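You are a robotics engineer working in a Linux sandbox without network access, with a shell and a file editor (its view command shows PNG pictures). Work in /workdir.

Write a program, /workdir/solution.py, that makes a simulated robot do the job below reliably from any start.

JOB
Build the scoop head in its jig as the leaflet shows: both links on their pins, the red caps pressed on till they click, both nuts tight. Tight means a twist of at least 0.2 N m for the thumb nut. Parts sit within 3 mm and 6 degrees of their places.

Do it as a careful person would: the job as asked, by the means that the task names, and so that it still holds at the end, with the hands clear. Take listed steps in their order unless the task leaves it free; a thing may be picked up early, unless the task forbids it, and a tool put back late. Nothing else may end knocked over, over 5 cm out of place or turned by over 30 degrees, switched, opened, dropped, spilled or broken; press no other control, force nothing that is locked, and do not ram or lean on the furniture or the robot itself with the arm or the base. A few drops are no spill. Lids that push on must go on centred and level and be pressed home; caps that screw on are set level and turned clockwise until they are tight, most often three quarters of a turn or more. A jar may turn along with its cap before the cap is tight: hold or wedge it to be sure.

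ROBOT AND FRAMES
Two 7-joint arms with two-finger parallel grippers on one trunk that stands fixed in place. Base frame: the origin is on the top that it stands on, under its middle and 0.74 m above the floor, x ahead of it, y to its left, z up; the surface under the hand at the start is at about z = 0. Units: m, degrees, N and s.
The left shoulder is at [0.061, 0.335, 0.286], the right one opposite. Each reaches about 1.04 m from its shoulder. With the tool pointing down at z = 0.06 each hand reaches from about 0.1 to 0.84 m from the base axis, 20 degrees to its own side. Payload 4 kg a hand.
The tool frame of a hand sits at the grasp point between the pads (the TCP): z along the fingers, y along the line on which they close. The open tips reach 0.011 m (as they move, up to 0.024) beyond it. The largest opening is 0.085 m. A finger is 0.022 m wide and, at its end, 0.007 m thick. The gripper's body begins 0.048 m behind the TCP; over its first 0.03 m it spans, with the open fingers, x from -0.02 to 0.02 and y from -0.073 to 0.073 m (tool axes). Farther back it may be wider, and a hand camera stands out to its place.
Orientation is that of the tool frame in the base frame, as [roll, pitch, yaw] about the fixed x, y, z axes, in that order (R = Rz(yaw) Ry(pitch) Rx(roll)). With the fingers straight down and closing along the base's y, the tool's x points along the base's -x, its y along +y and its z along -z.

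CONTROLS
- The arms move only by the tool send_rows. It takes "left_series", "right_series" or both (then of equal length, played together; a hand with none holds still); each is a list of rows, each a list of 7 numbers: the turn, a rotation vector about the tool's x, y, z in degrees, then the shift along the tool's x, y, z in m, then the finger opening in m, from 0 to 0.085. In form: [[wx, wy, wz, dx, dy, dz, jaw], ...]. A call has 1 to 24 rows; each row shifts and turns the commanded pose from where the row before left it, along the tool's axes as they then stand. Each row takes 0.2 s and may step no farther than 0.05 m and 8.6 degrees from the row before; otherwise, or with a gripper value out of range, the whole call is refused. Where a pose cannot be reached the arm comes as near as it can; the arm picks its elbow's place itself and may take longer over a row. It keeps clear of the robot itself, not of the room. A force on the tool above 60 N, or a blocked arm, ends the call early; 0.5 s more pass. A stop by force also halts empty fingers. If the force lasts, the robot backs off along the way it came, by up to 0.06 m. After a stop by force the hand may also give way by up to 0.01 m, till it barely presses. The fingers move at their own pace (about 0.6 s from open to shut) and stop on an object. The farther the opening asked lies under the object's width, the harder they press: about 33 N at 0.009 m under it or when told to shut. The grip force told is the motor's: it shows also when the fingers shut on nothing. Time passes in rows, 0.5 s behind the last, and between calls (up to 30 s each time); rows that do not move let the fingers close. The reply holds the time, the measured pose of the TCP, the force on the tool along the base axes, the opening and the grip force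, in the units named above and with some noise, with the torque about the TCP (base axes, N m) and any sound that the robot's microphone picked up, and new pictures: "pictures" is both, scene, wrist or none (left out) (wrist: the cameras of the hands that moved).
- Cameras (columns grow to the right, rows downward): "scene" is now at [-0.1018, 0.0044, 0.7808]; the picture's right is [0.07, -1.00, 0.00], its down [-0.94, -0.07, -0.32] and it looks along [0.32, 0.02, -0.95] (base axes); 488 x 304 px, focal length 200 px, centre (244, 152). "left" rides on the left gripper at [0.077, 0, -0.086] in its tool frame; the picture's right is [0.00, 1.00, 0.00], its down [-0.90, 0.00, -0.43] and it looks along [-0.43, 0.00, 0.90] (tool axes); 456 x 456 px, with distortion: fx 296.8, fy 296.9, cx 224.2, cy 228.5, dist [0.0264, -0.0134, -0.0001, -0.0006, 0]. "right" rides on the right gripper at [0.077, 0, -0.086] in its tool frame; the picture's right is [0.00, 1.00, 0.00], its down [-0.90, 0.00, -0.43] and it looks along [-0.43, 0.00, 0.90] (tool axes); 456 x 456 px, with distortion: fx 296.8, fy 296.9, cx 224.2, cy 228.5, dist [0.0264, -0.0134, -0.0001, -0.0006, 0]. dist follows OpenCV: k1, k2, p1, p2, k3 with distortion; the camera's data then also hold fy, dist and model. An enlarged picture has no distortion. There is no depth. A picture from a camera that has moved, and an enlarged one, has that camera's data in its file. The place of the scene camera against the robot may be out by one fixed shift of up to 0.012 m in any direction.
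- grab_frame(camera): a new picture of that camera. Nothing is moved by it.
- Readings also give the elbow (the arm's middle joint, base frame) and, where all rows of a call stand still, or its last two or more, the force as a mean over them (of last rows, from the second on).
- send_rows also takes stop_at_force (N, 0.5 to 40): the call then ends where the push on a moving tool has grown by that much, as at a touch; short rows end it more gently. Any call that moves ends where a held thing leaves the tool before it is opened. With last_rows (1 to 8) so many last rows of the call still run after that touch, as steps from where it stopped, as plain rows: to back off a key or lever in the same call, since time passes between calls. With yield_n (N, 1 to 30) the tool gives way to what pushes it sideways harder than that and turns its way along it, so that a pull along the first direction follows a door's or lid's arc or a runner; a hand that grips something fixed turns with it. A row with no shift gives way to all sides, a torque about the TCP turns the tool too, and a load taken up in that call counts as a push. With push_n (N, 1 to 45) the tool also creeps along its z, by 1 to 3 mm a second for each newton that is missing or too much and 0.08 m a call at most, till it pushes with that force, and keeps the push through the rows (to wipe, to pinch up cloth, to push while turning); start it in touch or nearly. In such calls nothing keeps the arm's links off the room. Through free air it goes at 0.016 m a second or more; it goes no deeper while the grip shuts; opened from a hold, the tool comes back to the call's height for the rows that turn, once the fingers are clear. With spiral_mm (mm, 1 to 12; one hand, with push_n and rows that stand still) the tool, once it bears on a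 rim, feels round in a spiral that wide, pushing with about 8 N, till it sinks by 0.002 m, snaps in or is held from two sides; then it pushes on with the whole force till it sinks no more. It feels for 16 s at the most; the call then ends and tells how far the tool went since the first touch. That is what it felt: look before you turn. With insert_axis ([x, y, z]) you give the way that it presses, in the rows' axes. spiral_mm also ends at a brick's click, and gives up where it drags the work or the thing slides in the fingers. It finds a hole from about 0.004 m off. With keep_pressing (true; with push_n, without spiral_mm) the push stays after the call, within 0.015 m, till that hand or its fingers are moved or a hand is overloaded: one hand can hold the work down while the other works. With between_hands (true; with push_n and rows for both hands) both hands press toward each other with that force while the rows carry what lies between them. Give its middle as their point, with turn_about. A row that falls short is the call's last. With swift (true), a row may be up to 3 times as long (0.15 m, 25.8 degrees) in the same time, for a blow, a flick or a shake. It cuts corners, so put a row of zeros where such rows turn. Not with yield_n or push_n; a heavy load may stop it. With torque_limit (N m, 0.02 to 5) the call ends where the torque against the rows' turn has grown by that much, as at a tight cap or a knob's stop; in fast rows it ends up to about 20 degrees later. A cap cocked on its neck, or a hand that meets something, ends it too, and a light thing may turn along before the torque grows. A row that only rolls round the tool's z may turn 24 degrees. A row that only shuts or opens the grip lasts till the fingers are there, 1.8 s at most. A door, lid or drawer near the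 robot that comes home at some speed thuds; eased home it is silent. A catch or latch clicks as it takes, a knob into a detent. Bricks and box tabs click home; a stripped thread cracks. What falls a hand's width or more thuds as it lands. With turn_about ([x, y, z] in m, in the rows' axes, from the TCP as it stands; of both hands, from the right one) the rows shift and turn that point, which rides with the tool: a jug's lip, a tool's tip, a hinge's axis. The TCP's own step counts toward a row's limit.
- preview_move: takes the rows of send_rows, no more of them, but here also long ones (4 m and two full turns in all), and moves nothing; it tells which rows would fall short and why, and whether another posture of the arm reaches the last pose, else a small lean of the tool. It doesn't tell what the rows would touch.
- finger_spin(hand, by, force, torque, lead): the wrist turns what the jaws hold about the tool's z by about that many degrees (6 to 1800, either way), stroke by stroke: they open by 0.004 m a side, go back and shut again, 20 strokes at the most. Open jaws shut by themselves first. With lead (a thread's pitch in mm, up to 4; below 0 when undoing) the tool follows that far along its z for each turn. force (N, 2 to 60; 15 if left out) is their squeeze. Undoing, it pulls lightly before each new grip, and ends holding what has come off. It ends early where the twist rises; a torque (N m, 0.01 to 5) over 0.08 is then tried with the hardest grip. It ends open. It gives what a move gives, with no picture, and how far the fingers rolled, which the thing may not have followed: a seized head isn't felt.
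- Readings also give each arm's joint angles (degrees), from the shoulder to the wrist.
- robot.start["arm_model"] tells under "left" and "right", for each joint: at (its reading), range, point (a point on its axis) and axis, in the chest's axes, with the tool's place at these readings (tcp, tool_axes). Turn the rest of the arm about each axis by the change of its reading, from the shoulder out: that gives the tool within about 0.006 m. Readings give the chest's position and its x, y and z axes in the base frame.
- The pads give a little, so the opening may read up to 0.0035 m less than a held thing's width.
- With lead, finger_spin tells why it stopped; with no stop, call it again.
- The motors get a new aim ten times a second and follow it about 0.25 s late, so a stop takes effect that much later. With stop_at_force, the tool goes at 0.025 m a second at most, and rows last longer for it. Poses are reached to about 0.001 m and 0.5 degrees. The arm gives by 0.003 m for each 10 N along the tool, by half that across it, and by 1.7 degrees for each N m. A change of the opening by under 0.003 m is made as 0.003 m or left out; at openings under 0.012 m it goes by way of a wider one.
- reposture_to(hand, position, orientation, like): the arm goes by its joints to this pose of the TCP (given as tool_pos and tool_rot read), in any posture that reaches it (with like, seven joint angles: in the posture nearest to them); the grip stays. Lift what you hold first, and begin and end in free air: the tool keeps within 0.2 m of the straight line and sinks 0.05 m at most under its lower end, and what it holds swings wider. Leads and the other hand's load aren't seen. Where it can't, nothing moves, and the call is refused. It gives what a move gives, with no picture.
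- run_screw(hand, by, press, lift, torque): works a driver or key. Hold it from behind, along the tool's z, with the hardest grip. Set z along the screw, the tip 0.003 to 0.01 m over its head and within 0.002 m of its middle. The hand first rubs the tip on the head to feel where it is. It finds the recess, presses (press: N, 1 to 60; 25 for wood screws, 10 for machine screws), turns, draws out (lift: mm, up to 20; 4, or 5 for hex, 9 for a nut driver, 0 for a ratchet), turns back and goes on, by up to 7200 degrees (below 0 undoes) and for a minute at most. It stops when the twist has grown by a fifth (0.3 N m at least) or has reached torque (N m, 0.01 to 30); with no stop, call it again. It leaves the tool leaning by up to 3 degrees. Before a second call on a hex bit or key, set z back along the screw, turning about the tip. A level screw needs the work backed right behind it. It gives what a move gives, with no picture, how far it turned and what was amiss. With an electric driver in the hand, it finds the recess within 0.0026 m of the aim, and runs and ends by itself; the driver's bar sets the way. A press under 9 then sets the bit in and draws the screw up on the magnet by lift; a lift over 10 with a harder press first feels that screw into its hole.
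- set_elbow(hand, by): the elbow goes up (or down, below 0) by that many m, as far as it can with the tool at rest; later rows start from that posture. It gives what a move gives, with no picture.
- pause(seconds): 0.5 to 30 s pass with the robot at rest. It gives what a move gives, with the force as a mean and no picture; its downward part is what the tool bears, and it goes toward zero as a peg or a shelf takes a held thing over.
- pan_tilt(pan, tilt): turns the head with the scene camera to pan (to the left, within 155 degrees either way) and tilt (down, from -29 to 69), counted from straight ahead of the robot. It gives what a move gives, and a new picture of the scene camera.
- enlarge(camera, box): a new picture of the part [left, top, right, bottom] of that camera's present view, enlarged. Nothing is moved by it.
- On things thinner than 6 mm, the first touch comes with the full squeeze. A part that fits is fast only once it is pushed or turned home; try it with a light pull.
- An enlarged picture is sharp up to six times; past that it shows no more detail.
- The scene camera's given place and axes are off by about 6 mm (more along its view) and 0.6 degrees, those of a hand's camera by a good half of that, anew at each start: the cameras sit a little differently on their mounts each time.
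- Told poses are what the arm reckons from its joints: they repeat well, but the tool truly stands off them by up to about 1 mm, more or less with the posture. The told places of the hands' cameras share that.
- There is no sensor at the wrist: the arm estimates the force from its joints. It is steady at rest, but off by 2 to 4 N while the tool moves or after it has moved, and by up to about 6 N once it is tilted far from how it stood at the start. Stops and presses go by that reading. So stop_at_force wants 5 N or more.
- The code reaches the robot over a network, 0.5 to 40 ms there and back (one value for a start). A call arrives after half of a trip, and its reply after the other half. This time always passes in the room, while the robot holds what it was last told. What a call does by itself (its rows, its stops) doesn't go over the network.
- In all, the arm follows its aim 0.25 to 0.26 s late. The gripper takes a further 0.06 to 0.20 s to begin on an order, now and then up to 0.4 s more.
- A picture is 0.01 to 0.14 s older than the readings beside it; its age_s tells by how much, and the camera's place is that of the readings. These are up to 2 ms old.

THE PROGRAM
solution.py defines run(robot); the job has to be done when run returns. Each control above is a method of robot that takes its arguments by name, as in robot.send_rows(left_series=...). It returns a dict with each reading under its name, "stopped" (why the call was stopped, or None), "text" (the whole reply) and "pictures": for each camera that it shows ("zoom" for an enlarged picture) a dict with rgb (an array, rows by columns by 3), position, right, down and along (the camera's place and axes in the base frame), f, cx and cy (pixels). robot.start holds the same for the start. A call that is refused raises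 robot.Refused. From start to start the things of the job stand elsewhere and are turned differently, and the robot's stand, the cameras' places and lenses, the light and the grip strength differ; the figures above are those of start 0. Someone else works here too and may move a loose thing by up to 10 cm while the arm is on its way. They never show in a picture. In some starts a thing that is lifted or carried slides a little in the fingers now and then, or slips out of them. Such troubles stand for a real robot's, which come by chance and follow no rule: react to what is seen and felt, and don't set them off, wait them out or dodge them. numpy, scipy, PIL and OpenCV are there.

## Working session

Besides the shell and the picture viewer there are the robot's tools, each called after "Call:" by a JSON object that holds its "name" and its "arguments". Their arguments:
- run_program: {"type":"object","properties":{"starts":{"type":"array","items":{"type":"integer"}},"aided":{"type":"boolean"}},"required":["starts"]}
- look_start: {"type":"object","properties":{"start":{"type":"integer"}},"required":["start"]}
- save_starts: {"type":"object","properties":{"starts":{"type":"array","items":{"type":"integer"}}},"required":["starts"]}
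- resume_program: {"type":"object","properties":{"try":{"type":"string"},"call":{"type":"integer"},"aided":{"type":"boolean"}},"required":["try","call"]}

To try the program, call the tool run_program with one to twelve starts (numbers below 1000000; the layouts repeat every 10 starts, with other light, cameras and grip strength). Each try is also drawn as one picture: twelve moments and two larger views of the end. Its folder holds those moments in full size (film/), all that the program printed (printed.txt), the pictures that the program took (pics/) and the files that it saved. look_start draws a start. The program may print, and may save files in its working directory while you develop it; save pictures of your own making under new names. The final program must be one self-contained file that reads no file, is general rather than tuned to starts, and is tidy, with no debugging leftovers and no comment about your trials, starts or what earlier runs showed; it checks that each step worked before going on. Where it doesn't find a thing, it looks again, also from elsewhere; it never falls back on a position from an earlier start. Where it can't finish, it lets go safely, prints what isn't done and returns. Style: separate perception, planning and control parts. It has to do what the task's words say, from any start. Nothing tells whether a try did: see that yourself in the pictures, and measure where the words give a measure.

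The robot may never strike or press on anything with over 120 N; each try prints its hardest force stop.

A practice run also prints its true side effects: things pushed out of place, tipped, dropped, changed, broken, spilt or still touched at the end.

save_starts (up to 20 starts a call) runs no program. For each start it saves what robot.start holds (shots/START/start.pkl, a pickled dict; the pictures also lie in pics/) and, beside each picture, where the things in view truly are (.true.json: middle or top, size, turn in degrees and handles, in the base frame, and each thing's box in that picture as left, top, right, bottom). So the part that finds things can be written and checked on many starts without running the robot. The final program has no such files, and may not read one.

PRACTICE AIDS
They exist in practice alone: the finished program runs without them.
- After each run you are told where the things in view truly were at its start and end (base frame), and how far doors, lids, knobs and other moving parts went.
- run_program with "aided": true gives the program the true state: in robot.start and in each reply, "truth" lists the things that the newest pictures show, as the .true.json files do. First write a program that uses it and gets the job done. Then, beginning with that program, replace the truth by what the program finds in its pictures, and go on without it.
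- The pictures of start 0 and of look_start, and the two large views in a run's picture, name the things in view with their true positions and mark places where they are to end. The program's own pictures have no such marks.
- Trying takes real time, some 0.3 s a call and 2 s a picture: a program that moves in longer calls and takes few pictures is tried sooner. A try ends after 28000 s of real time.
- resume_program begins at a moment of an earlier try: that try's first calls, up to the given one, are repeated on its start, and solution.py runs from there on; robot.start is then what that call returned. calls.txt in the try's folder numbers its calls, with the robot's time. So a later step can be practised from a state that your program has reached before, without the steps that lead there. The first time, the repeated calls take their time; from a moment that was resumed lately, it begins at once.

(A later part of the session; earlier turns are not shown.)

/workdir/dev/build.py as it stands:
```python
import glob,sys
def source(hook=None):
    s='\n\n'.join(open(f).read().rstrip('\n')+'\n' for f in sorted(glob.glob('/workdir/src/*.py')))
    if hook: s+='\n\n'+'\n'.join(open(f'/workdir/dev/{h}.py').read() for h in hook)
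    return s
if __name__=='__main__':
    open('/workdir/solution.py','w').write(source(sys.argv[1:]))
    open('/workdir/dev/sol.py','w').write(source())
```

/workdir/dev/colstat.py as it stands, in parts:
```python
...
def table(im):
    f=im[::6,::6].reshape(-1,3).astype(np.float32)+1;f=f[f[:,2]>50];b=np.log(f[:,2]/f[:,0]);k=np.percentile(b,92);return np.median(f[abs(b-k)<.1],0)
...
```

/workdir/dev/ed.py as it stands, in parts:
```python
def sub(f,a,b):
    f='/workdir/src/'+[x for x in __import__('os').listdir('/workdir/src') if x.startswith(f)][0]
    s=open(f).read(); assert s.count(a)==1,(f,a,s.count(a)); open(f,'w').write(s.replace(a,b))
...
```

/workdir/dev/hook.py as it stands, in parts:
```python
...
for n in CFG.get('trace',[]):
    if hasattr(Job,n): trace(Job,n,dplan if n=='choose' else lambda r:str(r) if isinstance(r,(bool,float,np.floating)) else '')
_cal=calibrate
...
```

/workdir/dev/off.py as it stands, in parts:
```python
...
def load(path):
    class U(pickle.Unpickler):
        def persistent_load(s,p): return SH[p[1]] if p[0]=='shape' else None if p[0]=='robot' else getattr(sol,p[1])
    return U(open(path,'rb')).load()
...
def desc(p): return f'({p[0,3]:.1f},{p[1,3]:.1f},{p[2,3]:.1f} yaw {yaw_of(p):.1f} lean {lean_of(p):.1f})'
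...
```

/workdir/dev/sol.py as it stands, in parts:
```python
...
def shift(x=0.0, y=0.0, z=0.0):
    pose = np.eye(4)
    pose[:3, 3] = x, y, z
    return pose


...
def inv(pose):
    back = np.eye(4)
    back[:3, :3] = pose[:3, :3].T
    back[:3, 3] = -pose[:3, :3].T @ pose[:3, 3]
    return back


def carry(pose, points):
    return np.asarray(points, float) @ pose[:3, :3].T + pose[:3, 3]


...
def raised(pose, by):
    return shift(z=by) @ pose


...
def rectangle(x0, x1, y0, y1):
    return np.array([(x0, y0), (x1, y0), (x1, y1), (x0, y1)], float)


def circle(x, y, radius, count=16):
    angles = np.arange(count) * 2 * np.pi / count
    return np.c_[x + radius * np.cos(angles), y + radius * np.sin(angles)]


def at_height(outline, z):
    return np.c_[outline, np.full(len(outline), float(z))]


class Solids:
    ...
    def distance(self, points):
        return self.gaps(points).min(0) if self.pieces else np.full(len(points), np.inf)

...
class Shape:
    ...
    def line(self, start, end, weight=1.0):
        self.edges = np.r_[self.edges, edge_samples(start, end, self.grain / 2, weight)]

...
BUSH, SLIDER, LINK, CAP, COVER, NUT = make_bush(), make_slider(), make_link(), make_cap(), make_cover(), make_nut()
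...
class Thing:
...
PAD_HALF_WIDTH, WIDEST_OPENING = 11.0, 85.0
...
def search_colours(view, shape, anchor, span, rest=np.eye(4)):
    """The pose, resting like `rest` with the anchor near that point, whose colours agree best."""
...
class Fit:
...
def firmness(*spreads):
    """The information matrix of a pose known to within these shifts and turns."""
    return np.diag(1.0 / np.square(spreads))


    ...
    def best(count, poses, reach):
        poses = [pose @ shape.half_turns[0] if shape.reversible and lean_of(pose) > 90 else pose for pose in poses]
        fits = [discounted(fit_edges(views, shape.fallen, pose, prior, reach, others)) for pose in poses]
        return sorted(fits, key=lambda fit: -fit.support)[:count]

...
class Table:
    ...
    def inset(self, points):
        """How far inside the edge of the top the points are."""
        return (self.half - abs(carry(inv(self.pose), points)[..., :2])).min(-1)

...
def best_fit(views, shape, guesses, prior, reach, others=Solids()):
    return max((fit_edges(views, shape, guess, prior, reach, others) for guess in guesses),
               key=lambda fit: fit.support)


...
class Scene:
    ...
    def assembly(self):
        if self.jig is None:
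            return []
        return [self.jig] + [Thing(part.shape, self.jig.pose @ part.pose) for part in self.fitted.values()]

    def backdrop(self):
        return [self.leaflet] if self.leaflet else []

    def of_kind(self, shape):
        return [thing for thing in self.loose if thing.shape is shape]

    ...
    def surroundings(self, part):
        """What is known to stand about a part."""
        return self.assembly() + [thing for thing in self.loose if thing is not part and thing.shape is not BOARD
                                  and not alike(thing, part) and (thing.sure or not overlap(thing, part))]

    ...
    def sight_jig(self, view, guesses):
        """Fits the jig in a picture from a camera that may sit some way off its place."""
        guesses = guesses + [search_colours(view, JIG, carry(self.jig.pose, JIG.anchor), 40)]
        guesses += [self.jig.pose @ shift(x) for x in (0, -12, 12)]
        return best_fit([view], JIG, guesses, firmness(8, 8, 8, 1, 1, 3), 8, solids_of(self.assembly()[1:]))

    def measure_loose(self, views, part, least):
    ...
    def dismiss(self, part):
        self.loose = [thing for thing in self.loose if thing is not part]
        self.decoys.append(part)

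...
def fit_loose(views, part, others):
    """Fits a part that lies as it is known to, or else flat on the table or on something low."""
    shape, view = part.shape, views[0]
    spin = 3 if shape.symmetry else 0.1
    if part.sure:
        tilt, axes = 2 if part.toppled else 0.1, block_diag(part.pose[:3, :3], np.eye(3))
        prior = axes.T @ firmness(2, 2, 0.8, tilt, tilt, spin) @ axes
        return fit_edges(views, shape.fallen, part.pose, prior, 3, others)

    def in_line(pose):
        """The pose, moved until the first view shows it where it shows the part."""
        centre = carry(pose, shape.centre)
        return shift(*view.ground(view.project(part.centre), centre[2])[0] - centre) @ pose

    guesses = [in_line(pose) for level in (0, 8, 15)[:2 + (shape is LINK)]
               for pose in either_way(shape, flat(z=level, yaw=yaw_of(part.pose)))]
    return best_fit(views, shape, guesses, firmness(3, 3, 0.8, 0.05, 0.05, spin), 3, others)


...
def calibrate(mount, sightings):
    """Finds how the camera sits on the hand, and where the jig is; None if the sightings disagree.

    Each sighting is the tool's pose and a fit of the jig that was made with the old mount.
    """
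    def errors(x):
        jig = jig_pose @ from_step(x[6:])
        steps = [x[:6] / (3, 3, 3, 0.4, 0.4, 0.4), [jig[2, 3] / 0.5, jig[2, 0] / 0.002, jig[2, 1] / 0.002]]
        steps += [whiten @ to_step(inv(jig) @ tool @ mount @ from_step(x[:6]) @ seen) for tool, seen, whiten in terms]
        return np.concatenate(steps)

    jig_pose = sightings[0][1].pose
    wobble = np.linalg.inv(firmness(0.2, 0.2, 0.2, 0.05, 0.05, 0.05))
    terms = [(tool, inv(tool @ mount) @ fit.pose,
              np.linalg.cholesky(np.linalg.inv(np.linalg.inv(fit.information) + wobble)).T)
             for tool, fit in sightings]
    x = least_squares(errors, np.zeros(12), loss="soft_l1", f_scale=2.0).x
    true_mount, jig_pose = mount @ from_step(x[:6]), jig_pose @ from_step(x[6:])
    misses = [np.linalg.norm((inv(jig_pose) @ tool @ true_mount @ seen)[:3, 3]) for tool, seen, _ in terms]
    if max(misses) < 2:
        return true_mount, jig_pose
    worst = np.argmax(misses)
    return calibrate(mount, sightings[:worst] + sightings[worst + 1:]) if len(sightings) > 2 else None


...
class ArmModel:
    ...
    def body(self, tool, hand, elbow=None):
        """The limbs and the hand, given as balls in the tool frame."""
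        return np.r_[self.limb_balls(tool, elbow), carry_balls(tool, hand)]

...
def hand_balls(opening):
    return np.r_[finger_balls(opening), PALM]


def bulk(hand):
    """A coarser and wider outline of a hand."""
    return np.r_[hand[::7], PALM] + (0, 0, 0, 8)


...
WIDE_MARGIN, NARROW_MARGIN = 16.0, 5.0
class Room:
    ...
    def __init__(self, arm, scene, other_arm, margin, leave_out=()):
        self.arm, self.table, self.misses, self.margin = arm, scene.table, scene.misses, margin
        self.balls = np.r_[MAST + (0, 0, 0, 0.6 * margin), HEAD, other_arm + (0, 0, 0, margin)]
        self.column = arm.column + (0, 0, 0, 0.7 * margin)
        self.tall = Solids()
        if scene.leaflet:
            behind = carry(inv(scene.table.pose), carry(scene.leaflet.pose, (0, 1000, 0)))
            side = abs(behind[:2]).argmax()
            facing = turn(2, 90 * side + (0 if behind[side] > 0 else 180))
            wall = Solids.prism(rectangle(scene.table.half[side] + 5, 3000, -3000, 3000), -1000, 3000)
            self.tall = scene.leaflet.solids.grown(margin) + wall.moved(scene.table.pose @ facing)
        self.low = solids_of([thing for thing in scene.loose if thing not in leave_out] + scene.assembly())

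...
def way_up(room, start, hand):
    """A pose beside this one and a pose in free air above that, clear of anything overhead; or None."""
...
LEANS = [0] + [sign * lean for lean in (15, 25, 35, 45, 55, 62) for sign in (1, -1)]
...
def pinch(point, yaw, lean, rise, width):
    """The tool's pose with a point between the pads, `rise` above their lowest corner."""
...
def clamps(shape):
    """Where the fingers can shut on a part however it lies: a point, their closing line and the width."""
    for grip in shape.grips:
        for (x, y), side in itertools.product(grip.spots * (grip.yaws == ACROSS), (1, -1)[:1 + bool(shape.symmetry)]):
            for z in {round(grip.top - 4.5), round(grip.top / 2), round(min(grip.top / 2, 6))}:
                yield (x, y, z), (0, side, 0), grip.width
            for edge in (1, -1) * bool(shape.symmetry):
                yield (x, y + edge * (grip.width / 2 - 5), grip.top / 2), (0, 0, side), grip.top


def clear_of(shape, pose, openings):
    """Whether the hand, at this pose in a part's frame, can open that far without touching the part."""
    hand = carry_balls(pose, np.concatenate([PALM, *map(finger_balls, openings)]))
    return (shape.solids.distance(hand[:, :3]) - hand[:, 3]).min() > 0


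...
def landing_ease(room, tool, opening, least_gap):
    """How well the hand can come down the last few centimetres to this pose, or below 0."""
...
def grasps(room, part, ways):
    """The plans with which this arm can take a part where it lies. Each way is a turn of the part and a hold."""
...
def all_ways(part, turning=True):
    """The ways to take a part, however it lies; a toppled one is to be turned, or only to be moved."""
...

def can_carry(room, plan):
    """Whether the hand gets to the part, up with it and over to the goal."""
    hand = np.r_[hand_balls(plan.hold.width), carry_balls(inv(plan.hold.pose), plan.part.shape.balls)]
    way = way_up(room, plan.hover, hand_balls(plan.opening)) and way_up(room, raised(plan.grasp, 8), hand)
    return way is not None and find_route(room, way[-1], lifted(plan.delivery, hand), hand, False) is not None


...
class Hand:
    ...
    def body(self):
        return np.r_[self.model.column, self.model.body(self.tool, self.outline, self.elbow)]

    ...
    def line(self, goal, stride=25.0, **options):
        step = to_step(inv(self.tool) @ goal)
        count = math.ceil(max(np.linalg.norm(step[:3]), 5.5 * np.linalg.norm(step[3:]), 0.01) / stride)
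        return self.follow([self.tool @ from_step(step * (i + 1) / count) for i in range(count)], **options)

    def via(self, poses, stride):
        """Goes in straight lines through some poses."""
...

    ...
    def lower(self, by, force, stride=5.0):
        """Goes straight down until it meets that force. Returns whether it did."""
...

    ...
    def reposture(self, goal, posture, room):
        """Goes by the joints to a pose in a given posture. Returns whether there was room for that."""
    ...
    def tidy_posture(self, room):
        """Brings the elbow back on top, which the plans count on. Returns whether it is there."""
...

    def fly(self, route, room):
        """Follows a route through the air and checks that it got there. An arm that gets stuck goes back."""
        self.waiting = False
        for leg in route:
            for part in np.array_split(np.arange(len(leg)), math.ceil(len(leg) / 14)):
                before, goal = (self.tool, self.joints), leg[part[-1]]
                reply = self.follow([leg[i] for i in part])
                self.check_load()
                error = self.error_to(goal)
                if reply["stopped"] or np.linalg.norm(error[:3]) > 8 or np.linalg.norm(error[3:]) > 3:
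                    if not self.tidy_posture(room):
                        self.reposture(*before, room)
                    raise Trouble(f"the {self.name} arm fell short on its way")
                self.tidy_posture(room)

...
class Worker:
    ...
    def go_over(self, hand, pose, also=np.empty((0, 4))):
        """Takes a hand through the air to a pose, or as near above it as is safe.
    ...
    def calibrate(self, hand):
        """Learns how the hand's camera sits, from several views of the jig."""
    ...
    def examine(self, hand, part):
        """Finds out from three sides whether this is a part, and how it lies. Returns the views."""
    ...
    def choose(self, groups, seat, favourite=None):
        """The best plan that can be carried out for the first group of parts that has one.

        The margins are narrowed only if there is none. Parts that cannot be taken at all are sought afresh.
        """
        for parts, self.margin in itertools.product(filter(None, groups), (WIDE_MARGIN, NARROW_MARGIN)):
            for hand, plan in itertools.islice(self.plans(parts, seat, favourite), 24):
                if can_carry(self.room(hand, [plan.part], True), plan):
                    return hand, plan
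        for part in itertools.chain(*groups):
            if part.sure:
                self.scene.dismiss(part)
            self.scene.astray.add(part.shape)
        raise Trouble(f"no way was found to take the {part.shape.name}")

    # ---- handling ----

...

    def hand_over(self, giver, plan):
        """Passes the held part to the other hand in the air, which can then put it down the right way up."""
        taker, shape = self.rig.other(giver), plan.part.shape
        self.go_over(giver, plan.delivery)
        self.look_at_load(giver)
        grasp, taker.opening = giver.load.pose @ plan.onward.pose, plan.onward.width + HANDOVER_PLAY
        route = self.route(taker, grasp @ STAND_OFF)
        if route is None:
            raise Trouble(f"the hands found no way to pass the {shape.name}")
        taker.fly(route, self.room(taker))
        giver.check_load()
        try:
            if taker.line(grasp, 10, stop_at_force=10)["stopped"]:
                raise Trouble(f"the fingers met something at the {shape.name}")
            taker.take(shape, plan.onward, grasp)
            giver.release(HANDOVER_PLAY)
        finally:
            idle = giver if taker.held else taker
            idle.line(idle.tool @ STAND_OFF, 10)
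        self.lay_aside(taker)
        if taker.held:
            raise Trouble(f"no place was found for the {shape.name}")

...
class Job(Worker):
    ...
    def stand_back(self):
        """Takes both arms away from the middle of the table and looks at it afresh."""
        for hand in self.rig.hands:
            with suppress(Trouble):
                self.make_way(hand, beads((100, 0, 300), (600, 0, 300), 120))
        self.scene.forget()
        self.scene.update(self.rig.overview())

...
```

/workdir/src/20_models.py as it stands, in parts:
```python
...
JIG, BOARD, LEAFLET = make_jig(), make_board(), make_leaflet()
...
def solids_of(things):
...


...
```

```bash
cd /workdir; cp -r src dev/src_047; cd dev; cat ed.py; cat > _e.py <<'E'
from ed import *
sub('30','''        guesses = guesses + [search_colours(view, JIG, carry(self.jig.pose, JIG.anchor), 40)]
        guesses += [self.jig.pose @ shift(x) for x in (0, -12, 12)]
        return best_fit([view], JIG, guesses, firmness(8, 8, 8, 1, 1, 3), 8, solids_of(self.assembly()[1:]))
''','''        def best(poses):
            return best_fit([view], JIG, poses, firmness(8, 8, 8, 1, 1, 3), 8, solids_of(self.assembly()[1:]))

        rough = best([*guesses, search_colours(view, JIG, carry(self.jig.pose, JIG.anchor), 40),
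                      *(self.jig.pose @ shift(x) for x in (0, -12, 12))])
        return best([rough.pose @ shift(x) for x in (0, -6, 6, -12, 12)])
''')
sub('30','''    if max(misses) < 2:
        return true_mount, jig_pose
    worst = np.argmax(misses)
    return calibrate(mount, sightings[:worst] + sightings[worst + 1:]) if len(sightings) > 2 else None
''','''    if max(misses) < 1.5:
        return true_mount, jig_pose
    better = sorted(sightings, key=lambda sighting: -sighting[1].support)[:-1]
    return calibrate(mount, better) if len(better) > 1 else None
''')
sub('70','''        """Takes both arms away from the middle of the table and looks at it afresh."""
        for hand in self.rig.hands:
''','''        """Takes both arms away from the middle of the table and starts afresh with the cameras."""
        for hand in self.rig.hands:
            hand.calibrated = False
''')
sub('50','''rectangle(scene.table.half[side] + 5, 3000, -3000, 3000), -1000, 3000)''','''rectangle(scene.table.half[side] - 5 - 2.5 * margin, 3000, -3000, 3000), -1000, 3000)''')
sub('50','''            for edge in (1, -1) * bool(shape.symmetry):
''','''            for edge in (1, -1) if shape.symmetry else [0]:
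''')
sub('60','''                    if not self.tidy_posture(room):
                        self.reposture(*before, room)
''','''                    if reply["stopped"] or not self.tidy_posture(room):
                        self.reposture(*before, room)
''')
E
python3 _e.py; cd ..; python3 dev/build.py; cat src/40_kinematics.py; grep -n "Grip(" src/20_models.py; sed -n '/^class Grip/,/^$/p' src/20_models.py; cat dev/dry.py
```

```text
def sub(f,a,b):
    f='/workdir/src/'+[x for x in __import__('os').listdir('/workdir/src') if x.startswith(f)][0]
    s=open(f).read(); assert s.count(a)==1,(f,a,s.count(a)); open(f,'w').write(s.replace(a,b))
def cut(f,a,b,new):
    f='/workdir/src/'+[x for x in __import__('os').listdir('/workdir/src') if x.startswith(f)][0]
    s=open(f).read(); assert s.count(a)==1,(f,a,s.count(a)); i=s.index(a); j=s.index(b,i+1) if b else len(s); open(f,'w').write(s[:i]+new+s[j:])
# =============================================================================
# Planning
# =============================================================================

DOWN = turn(0, 180)     # the tool pointing down, its camera toward +x


class ArmModel:
    """An arm's joints and outline, good to about a centimetre."""

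    def __init__(self, name, shoulder):
        self.name, self.shoulder = name, np.asarray(shoulder, float)
        self.sign = 1 if name == "right" else -1
        foot = self.shoulder * (1, 1, 0)
        self.column = np.r_[beads(foot, foot + (0, 0, 200), 47, 8), beads(foot - (30, 0, 0), foot - (30, 0, -80), 36),
                            [(*self.shoulder, 70)]]

    def frames(self, joints):
        """The elbow's place and the tool's pose."""
        q, s = joints, self.sign
        elbow = shift(*self.shoulder) @ turn(2, s * q[0]) @ turn(1, q[1]) @ shift(z=UPPER_ARM)
        wrist = elbow @ turn(2, -s * q[2]) @ turn(1, q[3]) @ shift(z=FOREARM)
        tool = wrist @ turn(2, -s * q[4]) @ turn(1, q[5]) @ turn(2, 180 - s * q[6]) @ shift(z=WRIST_TO_TCP)
        return elbow[:3, 3], tool

    def posture(self, tool):
        """The joint angles, with the elbow on top, that give this pose; None beyond the arm's length."""
        x, y, z = tool[:3, 3] - WRIST_TO_TCP * tool[:3, 2] - self.shoulder
        span = math.sqrt(x * x + y * y + z * z)
        if not 130 < span < UPPER_ARM + FOREARM:
            return None
        azimuth = math.degrees(math.atan2(y, x))
        lift = math.acos((UPPER_ARM ** 2 + span ** 2 - FOREARM ** 2) / (2 * UPPER_ARM * span))
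        upper = math.degrees(math.atan2(math.hypot(x, y), z) - lift)
        bend = math.degrees(math.acos((span ** 2 - UPPER_ARM ** 2 - FOREARM ** 2) / (2 * UPPER_ARM * FOREARM)))
        w = turn(1, -upper - bend) @ turn(2, -azimuth) @ tool @ turn(2, 180)
        wrist = np.degrees([math.atan2(w[1, 2], w[0, 2]), math.acos(np.clip(w[2, 2], -1, 1)),
                            math.atan2(w[2, 1], -w[2, 0])])
        s = self.sign
        return np.array([s * azimuth, upper, 0.0, bend, -s * wrist[0], wrist[1], -s * wrist[2]])

    def slack(self, tool):
        """By how many degrees the joint nearest its end could still turn."""
        q = self.posture(tool)
        if q is None:
            return -180.0
        if abs(q[6]) > 90 and abs(q[6] - self.sign * self.to_polar(tool)[5]) > 180:
            q[6] = 360 - abs(q[6])      # a hand that is spun towards this pose would have to pass the joint's end
        return float(min(170 - abs(q[0]), q[1] + 25, q[3] - 14, 145 - q[3] + 3, 170 - abs(q[4]),
                         q[5] - 8, 117 - q[5], 178 - abs(q[6])))

    def smooth(self, poses):
        """Whether the arm can go through these poses without a joint's passing its end."""
        postures = [q for q in map(self.posture, poses) if q is not None]
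        return all(abs(a - b).max() < 120 for a, b in zip(postures, postures[1:]))

    def limb_balls(self, tool, elbow=None):
        """The upper arm and the forearm."""
        if elbow is None:
            elbow = self.frames(self.posture(tool))[0]
        wrist = tool[:3, 3] - WRIST_TO_TCP * tool[:3, 2]
        return np.r_[beads(self.shoulder, elbow, 56, 9)[1:], [(*elbow, 68)], beads(elbow, wrist, 52, 7)]

    def body(self, tool, hand, elbow=None):
        """The limbs and the hand, given as balls in the tool frame."""
        return np.r_[self.limb_balls(tool, elbow), carry_balls(tool, hand)]

    def to_polar(self, tool):
        """The wrist's bearing and radius, the TCP's height, the tool's lean (two values) and spin."""
        x, y, _ = tool[:3, 3] - WRIST_TO_TCP * tool[:3, 2] - self.shoulder
        bearing = math.degrees(math.atan2(y, x))
        local = turn(2, -bearing) @ tool @ DOWN
        axis = np.array([-local[1, 2], local[0, 2]])
        lean = axis / max(np.hypot(*axis), 1e-9) * lean_of(local)
        spin = yaw_of(from_step([0, 0, 0, *-lean, 0]) @ local)
        return np.array([bearing, math.hypot(x, y), tool[2, 3], *lean, spin])

    def from_polar(self, polar):
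        bearing, radius, height, *lean, spin = polar
        tool = (shift(*self.shoulder) @ turn(2, bearing) @ shift(radius) @ from_step([0, 0, 0, *lean, 0])
                @ turn(2, spin) @ DOWN @ shift(z=WRIST_TO_TCP))
        tool[2, 3] = height
        return tool


def hand_balls(opening):
    return np.r_[finger_balls(opening), PALM]


def bulk(hand):
    """A coarser and wider outline of a hand."""
    return np.r_[hand[::7], PALM] + (0, 0, 0, 8)
202:                  grip=Grip([(-3, 0), (-5, 0)], top, 11.0, 18.0),
203:                  spare_grips=[Grip([pin], JAW_PIN_TOP, 15.5, 6.0, ALL_ROUND),
204:                               Grip([(44, side * 9.1)], top, 11.0, 45.0)])
229:    shape = Shape("bush", YELLOW, 2, (0, 0, 11), 0, Grip([(0, 0)], 19.0, 14.0, 12.0))
245:    shape = Shape("slider", PALE, 4, (-48, 0, top), grip=Grip([(-50, 0), (-35, 0), (-70, 0)], top, 7.0, 26.2),
246:                  spare_grips=[Grip([(-98, 0)], top, 7.0, 26.2), Grip([(0, 0)], top, 7.0, 38.2),
247:                               Grip([(0, SLIDER_PIN_Y), (0, -SLIDER_PIN_Y)], SLIDER_PIN_TOP, 7.5, 6.0, ALL_ROUND)])
274:    shape = Shape("link", ORANGE, 3, (0, 0, top), 180, Grip([(-11, 0)], top, 6.4, 11.4),
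275:                  [Grip([(half, 0)], top, 6.4, 13.6, ALL_ROUND), Grip([(half, 0), (-half, 0)], top, 6.4, 13.6)])
291:    shape = Shape("cap", RED, 2, (0, 0, 8), 0, Grip([(0, 0)], 14.5, 11.5, 14.0))
305:    shape = Shape("cover", GREEN, 6, (-66, 0, top), grip=Grip([(-66, 0), (-85, 0), (-100, 0)], top, 6.4, 45.8),
306:                  spare_grips=[Grip([(-40, 0), (-120, 0), (-12, 0)], top, 6.4, 45.8)])
321:    shape = Shape("nut", DARK, 3, (0, 0, 13), 0, Grip([(0, 0)], 18.0, 12.0, 26.5))
class Grip:
    """Where a part can be held."""
    spots: list             # x and y on the part, the best first
    top: float              # height of the part there
    depth: float            # how far the fingertips reach down from that
    width: float
    yaws: tuple = ACROSS    # at 0 the fingers close along the part's y axis

"""dry run of the job's planning, with true poses in place of pictures"""
import os; os.environ['OMP_NUM_THREADS']='1'; os.environ['OPENBLAS_NUM_THREADS']='1'
from off import *
from top import top
import sol,copy,traceback,types
def base_scenes():
    f='/workdir/dev/dry_scenes.pkl'
    if not os.path.exists(f):
        out={}
        for s in range(10):
            st,v=mosaic(10+s);sc=Scene(v);sc.update(v)
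            st={k:x for k,x in st.items()}; st['pictures']={k:{**p,'rgb':np.zeros((456,1))} for k,p in st['pictures'].items()}
            out[s]=(st,sc.table.pose,sc.table.half,sc.leaflet.pose,sc.jig.pose,[(t.shape.name,t.pose) for t in sc.loose],v.pose)
        pickle.dump(out,open(f,'wb'))
    return pickle.load(open(f,'rb'))
B=base_scenes()
class TooLong(BaseException): pass
class World:
    def __init__(w,i,j,seed):
        w.rng=rng=np.random.default_rng(seed); w.start,tp,half,lp,jp,_,w.head=copy.deepcopy(B[i])
        w.table=Table(tp,half);w.leaflet=Thing(LEAFLET,lp);w.jig=Thing(JIG,jp)
        things=[Thing(SH[n],jp@inv(B[j][4])@p) for n,p in B[j][5]]
        w.things=[]
        for t in sorted(things,key=lambda t:-t.shape.radius):
            if i==j or (t.pose[2,3]<5 and w.ok(t)): w.things.append(t)
            elif t.pose[2,3]>5 and any(o.shape in(BOARD,COVER) and o.solids.distance([(*t.centre[:2],4)])[0]<0 for o in w.things): w.things.append(t)
        for sh,n in PARTS_LIST.items():
            while sum(t.shape is sh for t in w.things)<n:
                r,a=rng.uniform(150,480),rng.uniform(0,360)
                t=Thing(sh,flat(*carry(jp@turn(2,a),(r,0,0))[:2],0,rng.uniform(0,360)))
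                if w.ok(t): w.things.append(t)
        if 100<=seed<200:
            for t in w.things:
                if not t.shape.symmetry and rng.random()<.3 and t.pose[2,3]<5: t.pose=shift(*t.pose[:2,3])@tipped(t.shape,turn(2,rng.uniform(0,360))@turn(1,180 if t.shape is NUT else 90))
        w.pdrop=0 if seed<200 else .025 if seed==200 else .06;w.drops=[];w.want=0;w.time=0;w.calls=0;w.events=[]
    def ok(w,t):
        p=carry(t.pose,t.shape.corners)*(1,1,0)+(0,0,4)
        p=np.r_[p,carry(t.pose,t.shape.marks)*(1,1,0)+(0,0,4)]
        if w.table.inset(p).min()<30 or np.hypot(*t.centre[:2])>800 or (w.leaflet.solids.hide(w.head[:3,3],p)).any(): return False
        if solids_of([w.jig,w.leaflet]+[o for o in w.things if o is not t]).distance(p).min()<22: return False
        return ball_gap(np.c_[p,np.zeros(len(p))],np.r_[[(0,0,0,112),(60,330,0,77),(60,-330,0,77)]])>0
def drop(w,t,fitted):
    rng=w.rng;c=t.centre
    others=solids_of([w.jig,w.leaflet]+w.things+fitted)
    for _ in range(500):
        R=np.eye(4);R[:3,:3]=t.shape.rests[rng.integers(len(t.shape.rests))] if rng.random()<.4 else turn(0,180*rng.integers(2))[:3,:3]
        if t.shape is SLIDER and R[2,2]<-.9: R=turn(1,4.4)@R if 0 else R
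        p=tipped(t.shape,turn(2,rng.uniform(0,360))@R@shift(*-t.shape.centre));p=shift(*(c[:2]+rng.normal(0,80,2)))@p
        if t.shape.reversible and lean_of(p)>90: p=p@t.shape.half_turns[0]
        for z in (0,15.7,21.4):
            t.pose=raised(p,z);P=carry(t.pose,np.r_[t.shape.corners,t.shape.marks])
            under=w.jig.solids.distance([(*t.centre[:2],z-1)])[0]<0
            if (z==0 or under) and others.distance(P).min()>-.01 and w.table.inset(P).min()>5 and ball_gap(np.c_[P,0*P[:,0]],np.r_[[(0,0,0,55),(60,330,0,55),(60,-330,0,55)]])>0:
                w.things.append(t);w.drops.append(f'{t.shape.name}@{t.centre[0]:.0f},{t.centre[1]:.0f},{z:.0f}/{lean_of(t.pose):.0f}');return
def install(w,verbose):
    def hread(s,r):
        if hasattr(s,'tool'): return
        _read(s,r)
    def send(s,steps,**o):
        for st in steps:
            s.tool=s.tool@from_step(st); w.time+=.2
            if s.model.slack(s.tool)<-6: w.events.append(f'unreachable {s.name} {desc(s.tool)} {s.model.slack(s.tool):.0f}')
        w.time+=.6;w.calls+=1
        if w.time>1100+500*len(w.drops): raise TooLong
        q=s.model.posture(s.tool)
        if q is not None: s.joints=q;s.elbow=s.model.frames(q)[0]
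        ball=np.r_[s.model.limb_balls(s.tool,s.elbow)[2:],carry_balls(s.tool,s.outline)]
        if getattr(s.rig.other(s),'held',None) and s.held: ball=ball[:-len(s.held.shape.balls)]
        ob=s.rig.other(s).body
        if s.rig.other(s).held: ob=ob[:-len(s.rig.other(s).held.shape.balls)]
        g=min(ball_gap(ball,ob),ball_gap(ball,MAST),(w.leaflet.solids.distance(ball[:,:3])-ball[:,3]).min())
        if g<0: w.events.append(f'collision {s.name} {desc(s.tool)} {g:.0f} arm {ball_gap(ball,ob):.0f} mast {ball_gap(ball,MAST):.0f} '+'<'.join(x.name for x in traceback.extract_stack()[::-1] if 'sol.py' in x.filename)[:90]);verbose and print(w.events[-1])
        if s.opening==0 and (w.want or getattr(s,'got',None)):
            o=s.rig.other(s)
            if getattr(s,'got',None) and not getattr(o,'got',None) and s.tool[2,3]>60 and len(steps)>3 and not o and 0: pass
            if getattr(s,'got',None):
                if not getattr(o,'got',None) and lowest(s.tool,s.outline)>100 and w.rng.random()<w.pdrop and len(w.drops)<3:
                    t,rel=s.got;s.got=None;t.pose=s.tool@rel;s.width=0;drop(w,t,w.job.scene.assembly())
                    if verbose: print('   DROP',w.drops[-1])
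            elif getattr(o,'got',None):
                s.got=(o.got[0],inv(s.tool)@o.tool@o.got[1]);s.width=w.want;w.handovers+=1
            else:
                t=min((t for t in w.things if t.shape.grip),key=lambda t:t.solids.distance([carry(s.tool,(0,0,22))])[0])
                s.got=(t,inv(s.tool)@t.pose);w.things.remove(t);s.width=w.want
        else:
            if getattr(s,'got',None):
                t,rel=s.got;s.got=None;t.pose=s.tool@rel
                if getattr(s.rig.other(s),'got',None): s.width=s.opening;return {'stopped':None}
                if carry(t.pose,t.shape.corners)[:,2].min()<12: t.pose=tipped(t.shape,t.pose) if lean_of(t.pose)>8 else flat(*t.pose[:2,3],0,yaw_of(t.pose))
                if t.centre[2]<35 and w.jig.solids.distance([t.centre*(1,1,0)+(0,0,5)])[0]>0: w.things.append(t)
            s.width=s.opening
        return {'stopped':None}
    def fview(eye,pose,balls,test):
        v=types.SimpleNamespace(eye=eye,pose=pose,blank_out=lambda *a:None)
        v.shows=lambda P:test(P)&~balls_hide(balls,eye,P)&~w.leaflet.solids.hide(eye,P); return v
    def picture(s,target=None,half=0):
        cam=s.tool@s.mount
        def test(P):
            x=carry(inv(cam),P);return (abs(x[:,:2]).max(1)<.76*x[:,2])&(x[:,2]<600)
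        return fview(cam[:3,3],cam,np.r_[MAST,s.model.column,s.rig.other(s).body,carry_balls(s.tool,finger_balls(s.width))],test)
    def overview(s): return fview(w.head[:3,3],w.head,np.concatenate([MAST[:-3][MAST[:-3,2]<700]]+[h.body for h in s.hands]),lambda P:np.ones(len(P),bool))
    def sinit(s,v):
        s.table,s.leaflet,s.jig,s.loose,s.fitted,s.decoys=w.table,w.leaflet,Thing(JIG,w.jig.pose.copy()),[],{},[]
        s.astray=set();s.misses=[];s.cells=s.table.grid(20);s.seen,s.bare=np.zeros((2,len(s.cells)),bool)
    def update(s,v):
        vis=lambda t:v.shows(carry(t.pose,t.shape.marks)).mean()
        same=lambda a,b,d:a.shape is b.shape and math.dist(a.centre,b.centre)<d
        kept=[t for t in s.loose if t.sure and (vis(t)<.3 or any(same(t,x,6) for x in w.things))]
        found=[Thing(t.shape,t.pose.copy()) for t in w.things if vis(t)>.6 and not (t.shape.symmetry and t.toppled) and w.jig.solids.distance([(*t.centre[:2],5)])[0]>0 and not any(same(t,x,6) for x in kept)]
        s.loose=kept+[t for t in s.loose if not t.sure and vis(t)<.95 and not any(same(f,t,25+t.shape.radius/2) for f in found)]+found
        placed=[p.shape for p in s.fitted.values()]
        for sh,n in {**PARTS_LIST,BOARD:2}.items():
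            for st in s.of_kind(sh)[::-1][n-placed.count(sh):]: s.loose.remove(st)
        shown=v.shows(s.cells);s.seen|=shown&np.all([v.shows(s.cells+(*d,10)) for d in circle(0,0,22,4)],0)
        s.bare[shown]=solids_of(w.things+[w.jig,w.leaflet]).distance(s.cells[shown]+(0,0,3))>9
    def suspects(s,v,shape):
        return [Thing(t.shape,t.pose.copy()) for t in w.things if t.shape is shape and (v.shows(carry(t.pose,t.shape.marks))&~solids_of(s.assembly()).grown(-1).hide(v.eye,carry(t.pose,t.shape.marks))).mean()>.6]
    sol.Scene.suspects=suspects;sol.colours_show=lambda *a:True;sol.is_gone=lambda *a:False
    def look_at_part(s,hand,plan):
        if w.rng.random()<w.pmove:
            t=min(w.things,key=lambda t:math.dist(t.centre,plan.part.centre));old=t.pose
            if t.pose[2,3]<5 and not (t.shape is COVER and any(3<o.pose[2,3]<12 for o in w.things)):
                t.pose=shift(*w.rng.uniform(-70,70,2))@old@turn(2,w.rng.uniform(-20,20))
                if not w.ok(t): t.pose=old
        return _lap(s,hand,plan)
    H=sol.Hand;H.read=hread;H.send=send;H.picture=picture;H.tidy_posture=lambda s,r:True
    H.spin=lambda s,t:s.release(12); H.wring=lambda s,t:t
    sol.Rig.overview=overview;sol.Rig.heard_click=lambda s:True
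    sol.Scene.__init__=sinit;sol.Scene.update=update
    sol.fit_edges=lambda v,sh,g,*a:Fit(g,np.eye(6),1.0)
    def fl(v,p,o):
        t=min((t for t in w.things if t.shape is p.shape),key=lambda t:math.dist(t.centre,p.centre),default=None)
        return Fit(t.pose.copy(),np.eye(6),1.0) if t and math.dist(t.centre,p.centre)<12 else Fit(p.pose,np.eye(6),0)
    sol.fit_fallen=lambda v,sh,m,*a:fl(v,Thing(sh,shift(*m-sh.centre)),None)
    def fl2(v,p,o):
        f=fl(v,p,o);return f if p.sure or lean_of(f.pose)<8 else Fit(p.pose,np.eye(6),0.5)
    sol.fit_loose=fl2
    def take(s,shape,hold,grasp):
        w.want=hold.width-1
        try: _take(s,shape,hold,grasp)
        finally: w.want=0
    H.take=take
    sol.search_colours=lambda *a:w.jig.pose;sol.colour_match=lambda *a:(1,1);sol.calibrate=lambda m,s:(m,w.jig.pose.copy())
    H.lower=lambda s,by,f,stride=5:(s.line(raised(s.tool,-by),stride),False)[1]
    sol.Worker.look_at_part=look_at_part
    def choose(s,*a,**k):
        r=_choose(s,*a,**k);h,p=r
        if verbose: print(f'   {w.time:.0f}s choose {h.name} {p.part.shape.name} {desc(p.part.pose)} grasp {desc(p.grasp)} merit {p.merit:.0f} direct {p.direct} onward {p.onward is not None}')
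        w.staged+=.5*(not p.direct);w.narrow+=s.margin<10;return r
    sol.Worker.choose=choose
    def examine(s,h,p):
        try: return _ex(s,h,p)
        except Trouble as e:
            if verbose: print('   examine',h.name,p.shape.name,p.centre,e)
            raise
    sol.Worker.examine=examine
    for n in ('verify',):
        if hasattr(sol.Job,n): setattr(sol.Job,n,lambda *a:True)
_take=sol.Hand.take;_read=sol.Hand.read;_lap=sol.Worker.look_at_part;_choose=sol.Worker.choose
_ex=sol.Worker.examine;_do=sol.Job.do
def do(s,step):
    try: return _do(s,step)
    except (Trouble,GiveUp): raise
    except Exception: sol.print(traceback.format_exc()[-700:]); raise
sol.Job.do=do
def dry(i,j,seed=0,verbose=False,pmove=.2):
    w=World(i,j,seed);w.pmove=pmove;w.staged=w.narrow=w.handovers=0;install(w,verbose);out=[]
    sol.print=lambda *a:(out.append(' '.join(map(str,a))),verbose and print('>>',*a))
    t=time.process_time();w.job=job=sol.Job(types.SimpleNamespace(start=w.start))
    import signal
    def alarm(n,f):
        w.events.insert(0,'CPU '+'<'.join(x.name for x in traceback.extract_stack(f)[::-1] if 'sol.py' in x.filename)[-200:]);raise TooLong
    signal.signal(signal.SIGALRM,alarm);signal.alarm(150)
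    try: job.run()
    except TooLong: out.append('Stopped: too long at '+str(len(job.scene.fitted)))
    except Exception: out.append(traceback.format_exc()[-600:])
    signal.alarm(0);ok=out[-1].startswith('The scoop')
    msgs=[m for k,m in enumerate(out[:-1]) if 'not where' not in m and 'slipped' not in m and m not in out[:k]]
    print(i,j,seed,'OK ' if ok else 'FAIL',f'sim {w.time:.0f} cpu {time.process_time()-t:.0f} staged {w.staged} narrow {w.narrow} ho {w.handovers}',*w.drops,msgs[:4] or '',w.events[:2] or '','' if ok else [m for m in out if m.startswith(('Stopped','Traceback'))][0][-400:].split('Not done')[0],flush=True)
    return w,job,ok
def _d(a): return dry(*a)[2]
if __name__=='__main__':
    from multiprocessing import Pool
    a=sys.argv[1:]
    if a[0]=='same': L=[(i,i,int(a[1])) for i in range(10)]
    elif a[0]=='mix':
        r=np.random.default_rng(int(a[1]));L=[(k%10,int(r.integers(10)),int(a[1])) for k in range(int(a[2]))]
    else:
        w,job,ok=dry(*map(int,a),verbose=True)
        sheet([top(job.scene,[(h.model,h.tool) for h in job.rig.hands],k=.55,extra=w.things)],c=1);sys.exit()
    with Pool(2) as p: R=p.map(_d,L,1)
    print(sum(R),'of',len(R))
```

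```bash
cd /workdir/dev; cat > _e.py <<'E'
from ed import *
sub('50','''def can_carry(room, plan):
''','''def drags(rooms, scene, part):
    """Ways to slide a part out to where it can be taken: an arm, the pose of its shut fingers on top, and a shift."""
    def pressing_poses():
        for lean, yaw in itertools.product(LEANS[:9], range(0, 360, 30)):
            tool = pinch(part.centre, yaw, lean, 0.1, 0)
            while not clear_of(part.shape, inv(part.pose) @ tool, [0]):
                tool = raised(tool, 1)
            yield tool

    things, corners = solids_of(scene.surroundings(part) + scene.backdrop()), carry(part.pose, part.shape.corners)
    least_inset, shares = min(80, scene.table.inset(part.centre)), np.array([0, 0.1, 0.3, 0.6, 1])
    presses = [(room, tool) for tool in pressing_poses() for room in rooms if landing_ease(room, tool, 0, 1) > 0]
    for way in at_height(np.concatenate([circle(0, 0, reach, 12) for reach in (20, 40, 80)]), 0):
        moved = Thing(part.shape, shift(*way) @ part.pose)
        gaps = [things.distance(corners + (0, 0, 3) + share * way).min() for share in shares]
        if (min(gaps) > min(0, gaps[0] - 0.5) and scene.table.inset(moved.centre) >= least_inset
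                and any(any(grasps(room, moved, all_ways(moved))) for room in rooms)):
            for room, tool in presses:
                if (all(landing_ease(room, shift(*share * way) @ tool, 0, 1) > 0 for share in shares)
                        and way_up(room, tool, hand_balls(0))):
                    yield room.arm, tool, way


def can_carry(room, plan):
''')
sub('70','''        The margins are narrowed only if there is none. Parts that cannot be taken at all are sought afresh.
''','''        The margins are narrowed only if there is none. Parts that cannot be taken at all are slid into the open,
        or else sought afresh.
''')
sub('70','''            if part.sure:
                self.scene.dismiss(part)
            self.scene.astray.add(part.shape)
''','''            self.scene.astray.add(part.shape)
            if part.sure and not self.drag(part):
                self.scene.dismiss(part)
''')
sub('70','''    def hand_over(self, giver, plan):
''','''    def drag(self, part):
        """Slides a part some way with the fingertips on its top, and finds it again. Returns whether it moved."""
        rooms, before = [self.room(hand, [part], True) for hand in self.rig.hands], part.centre
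        for arm, tool, way in itertools.islice(drags(rooms, self.scene, part), 1):
            hand = self.rig.hands[arm is rooms[1].arm]
            self.calibrate(hand)
            hand.opening = 0.0
            beside, _ = way_up(rooms[arm is rooms[1].arm], tool, hand_balls(0))
            self.go_over(hand, beside, hand.model.body(tool, bulk(hand.envelope)))
            hand.via([raised(beside, 12), raised(tool, 12)], 15)
            if hand.lower(18, 6, 2):
                hand.line(shift(*way) @ raised(hand.tool, -1.5), 4, stop_at_force=20)
                part.pose = shift(*way) @ part.pose
            hand.line(raised(hand.tool, 12), 4)
            hand.via(way_up(self.room(hand), hand.tool, hand.outline) or [], 15)
            hand.opening = WIDEST_OPENING
            self.examine(hand, part)
        return math.dist(part.centre, before) > 6

    def hand_over(self, giver, plan):
''')
E
python3 _e.py; cd ..; python3 dev/build.py; cd dev; cat > _t.py <<'E'
from off import *
import time
job=load('/workdir/runs/047_start103/st/0485_job_cover.pkl'); sc=job.scene
print([(t.shape.name,desc(t.pose),t.sure) for t in sc.decoys], sc.astray)
part=[t for t in sc.decoys if t.shape is COVER and t.sure][0]
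sc.loose.append(part); job.margin=NARROW_MARGIN
rooms=[job.room(h,[part],True) for h in job.rig.hands]
t=time.time()
for arm,tool,way in itertools.islice(drags(rooms,sc,part),0,60,12): print(arm.name,desc(tool),way,time.time()-t)
job=load('/workdir/runs/047_start101/st/0426_job_back_bush.pkl'); sc=job.scene
print([(t.shape.name,desc(t.pose),t.sure) for t in sc.decoys+sc.of_kind(BUSH)], sc.astray)
for part in [t for t in sc.decoys+sc.loose if t.shape is BUSH and t.sure]:
    job.margin=NARROW_MARGIN
    rooms=[job.room(h,[part],True) for h in job.rig.hands]
    t=time.time()
    for arm,tool,way in itertools.islice(drags(rooms,sc,part),0,60,12): print(arm.name,desc(tool),way,time.time()-t)
    try:
        h,p=job.choose([[part]],None); print(h.name,desc(p.grasp),p.merit,p.onward is not None, job.margin)
    except Exception as e: print('ERR',repr(e))
E
python3 _t.py
```

```text
[('cover', '(408.2,-25.6,25.6 yaw 0.0 lean 7.3)', True)] {<sol.Shape object at 0x7fa157111c50>}
left (342.0,-25.2,56.5 yaw 60.0 lean 180.0) [10.  17.3  0. ] 2.2665793895721436
left (342.0,-25.2,56.5 yaw -60.0 lean 180.0) [10.  17.3  0. ] 2.3970086574554443
left (345.6,-27.3,57.6 yaw 150.0 lean 165.0) [10.  17.3  0. ] 2.5292439460754395
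left (346.2,-25.2,57.6 yaw 0.0 lean 165.0) [10.  17.3  0. ] 2.663177967071533
left (339.9,-28.8,57.6 yaw -120.0 lean 165.0) [10.  17.3  0. ] 2.7985472679138184
[('bush', '(451.0,-131.8,5.9 yaw 88.5 lean 89.2)', True)] {<sol.Shape object at 0x7fa15748e7b0>}
left (450.9,-141.3,37.1 yaw 150.0 lean 180.0) [ 0. 20.  0.] 0.405548095703125
right (453.0,-144.9,39.1 yaw -60.0 lean 165.0) [ 0. 20.  0.] 0.5462791919708252
left (450.6,-141.4,39.5 yaw 30.0 lean 155.0) [ 0. 20.  0.] 0.6803545951843262
right (446.0,-141.3,39.0 yaw 180.0 lean 145.0) [ 0. 20.  0.] 0.8223447799682617
left (446.3,-133.2,37.8 yaw 120.0 lean 135.0) [ 0. 20.  0.] 0.9640519618988037
left (438.4,-140.8,26.0 yaw 0.4 lean 125.0) -76.87068572227223 False 5.0
```

```bash
cd /workdir; cat dev/x1.py; cat dev/cfg.py; sed -i 's/leaflet_steps()\[[0-9]*:[0-9]*\]/leaflet_steps()[9:10]/' dev/x1.py; sed -i "s/'choose'/'choose','drag'/" dev/cfg.py; python3 dev/cfg.py resume=/workdir/runs/047_start103/st/0455_job_cover.pkl exec=/workdir/dev/x1.py; cat dev/cfg.json
```

```text
robot.start.setdefault('pictures',{})['scene']={'rgb':np.zeros((304,488,3))}
for st in leaflet_steps()[8:9]: job.persist(st)
import json,sys,subprocess
c=dict(trace='calibrate search look_at_part examine hand_over look_at_load choose pick put_down aim slide_on insert make_way lay_aside press seen_in_place stand_back close_up push_forward'.split())
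for a in sys.argv[1:]:
    k,v=a.split('=');c[k]=int(v) if v.isdigit() else v
json.dump(c,open('/workdir/dev/cfg.json','w'))
subprocess.run(['python3','/workdir/dev/build.py','hook'])
{"trace": ["calibrate", "search", "look_at_part", "examine", "hand_over", "look_at_load", "choose", "pick", "put_down", "aim", "slide_on", "insert", "make_way", "lay_aside", "press", "seen_in_place", "stand_back", "close_up", "push_forward"], "resume": "/workdir/runs/047_start103/st/0455_job_cover.pkl", "exec": "/workdir/dev/x1.py"}
```

```bash
cd /workdir; sed -i "s/close_up push_forward/close_up push_forward drag/" dev/cfg.py; python3 dev/cfg.py resume=/workdir/runs/047_start103/st/0455_job_cover.pkl exec=/workdir/dev/x1.py; (cd dev; timeout 550 python3 dry.py same 0 > o.txt 2>&1 &) ; ls runs | tail -3
```

```text
047_start107
047_start108
047_start109
```

Call:
{"name": "resume_program", "arguments": {"try": "047_start103", "call": 455}}

```text
start 103: the program ran to its end; ended at 1810 s after 941 calls; force stops 0; side effects: none; picture: runs/048_start103/film.png
truly, at the start (base frame, m): scoop jaw middle [0.269, -0.201, 0.029], turned 71.0 degrees; link middle [0.069, -0.224, 0.019], turned 4.0 degrees; scoop jaw middle [0.571, -0.206, 0.029], turned 73.0 degrees; bush middle [0.913, -0.175, 0.01], turned 119.0 degrees; link middle [0.8, -0.159, 0.019], turned 3.0 degrees; slider middle [0.053, 0.182, 0.009], turned -110.0 degrees; cover plate middle [0.554, 0.072, 0.004], turned -82.0 degrees; thumb nut middle [0.147, -0.186, 0.013], turned -91.0 degrees; pin cap middle [0.749, 0.018, 0.007], turned -41.0 degrees; thumb nut middle [0.662, 0.051, 0.009], turned 161.0 degrees; scoop leaflet middle [0.436, 0.238, 0.133], turned -1.0 degrees
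truly, at the end (base frame, m): scoop jaw middle [0.467, -0.098, 0.051], turned 89.0 degrees; link middle [0.414, -0.049, 0.066], turned -160.0 degrees; scoop jaw middle [0.467, -0.05, 0.051], turned 90.0 degrees; bush middle [0.3, -0.073, 0.062], turned -168.0 degrees; link middle [0.413, -0.097, 0.066], turned -21.0 degrees; slider middle [0.33, -0.073, 0.061], turned 90.0 degrees; cover plate middle [0.36, -0.073, 0.075], turned 90.0 degrees; thumb nut middle [0.147, -0.186, 0.013], turned -91.0 degrees; pin cap middle [0.446, -0.11, 0.078], turned -60.0 degrees; thumb nut middle [0.662, 0.051, 0.009], turned 161.0 degrees; parts board middle [0.066, -0.167, 0.009], turned 4.0 degrees; scoop leaflet middle [0.436, 0.238, 0.133], turned -1.0 degrees; parts board middle [0.797, -0.102, 0.009], turned 3.0 degrees
cover: no way was found to take the cover
cover: no way was found to take the cover
cover: no way was found to take the cover
cover: no way was found to take the cover
cover: no way was found to take the cover
cover: no way was found to take the nut
cover: no way was found to take the cover
calls 1396 real 2275 sim 1810.2
```

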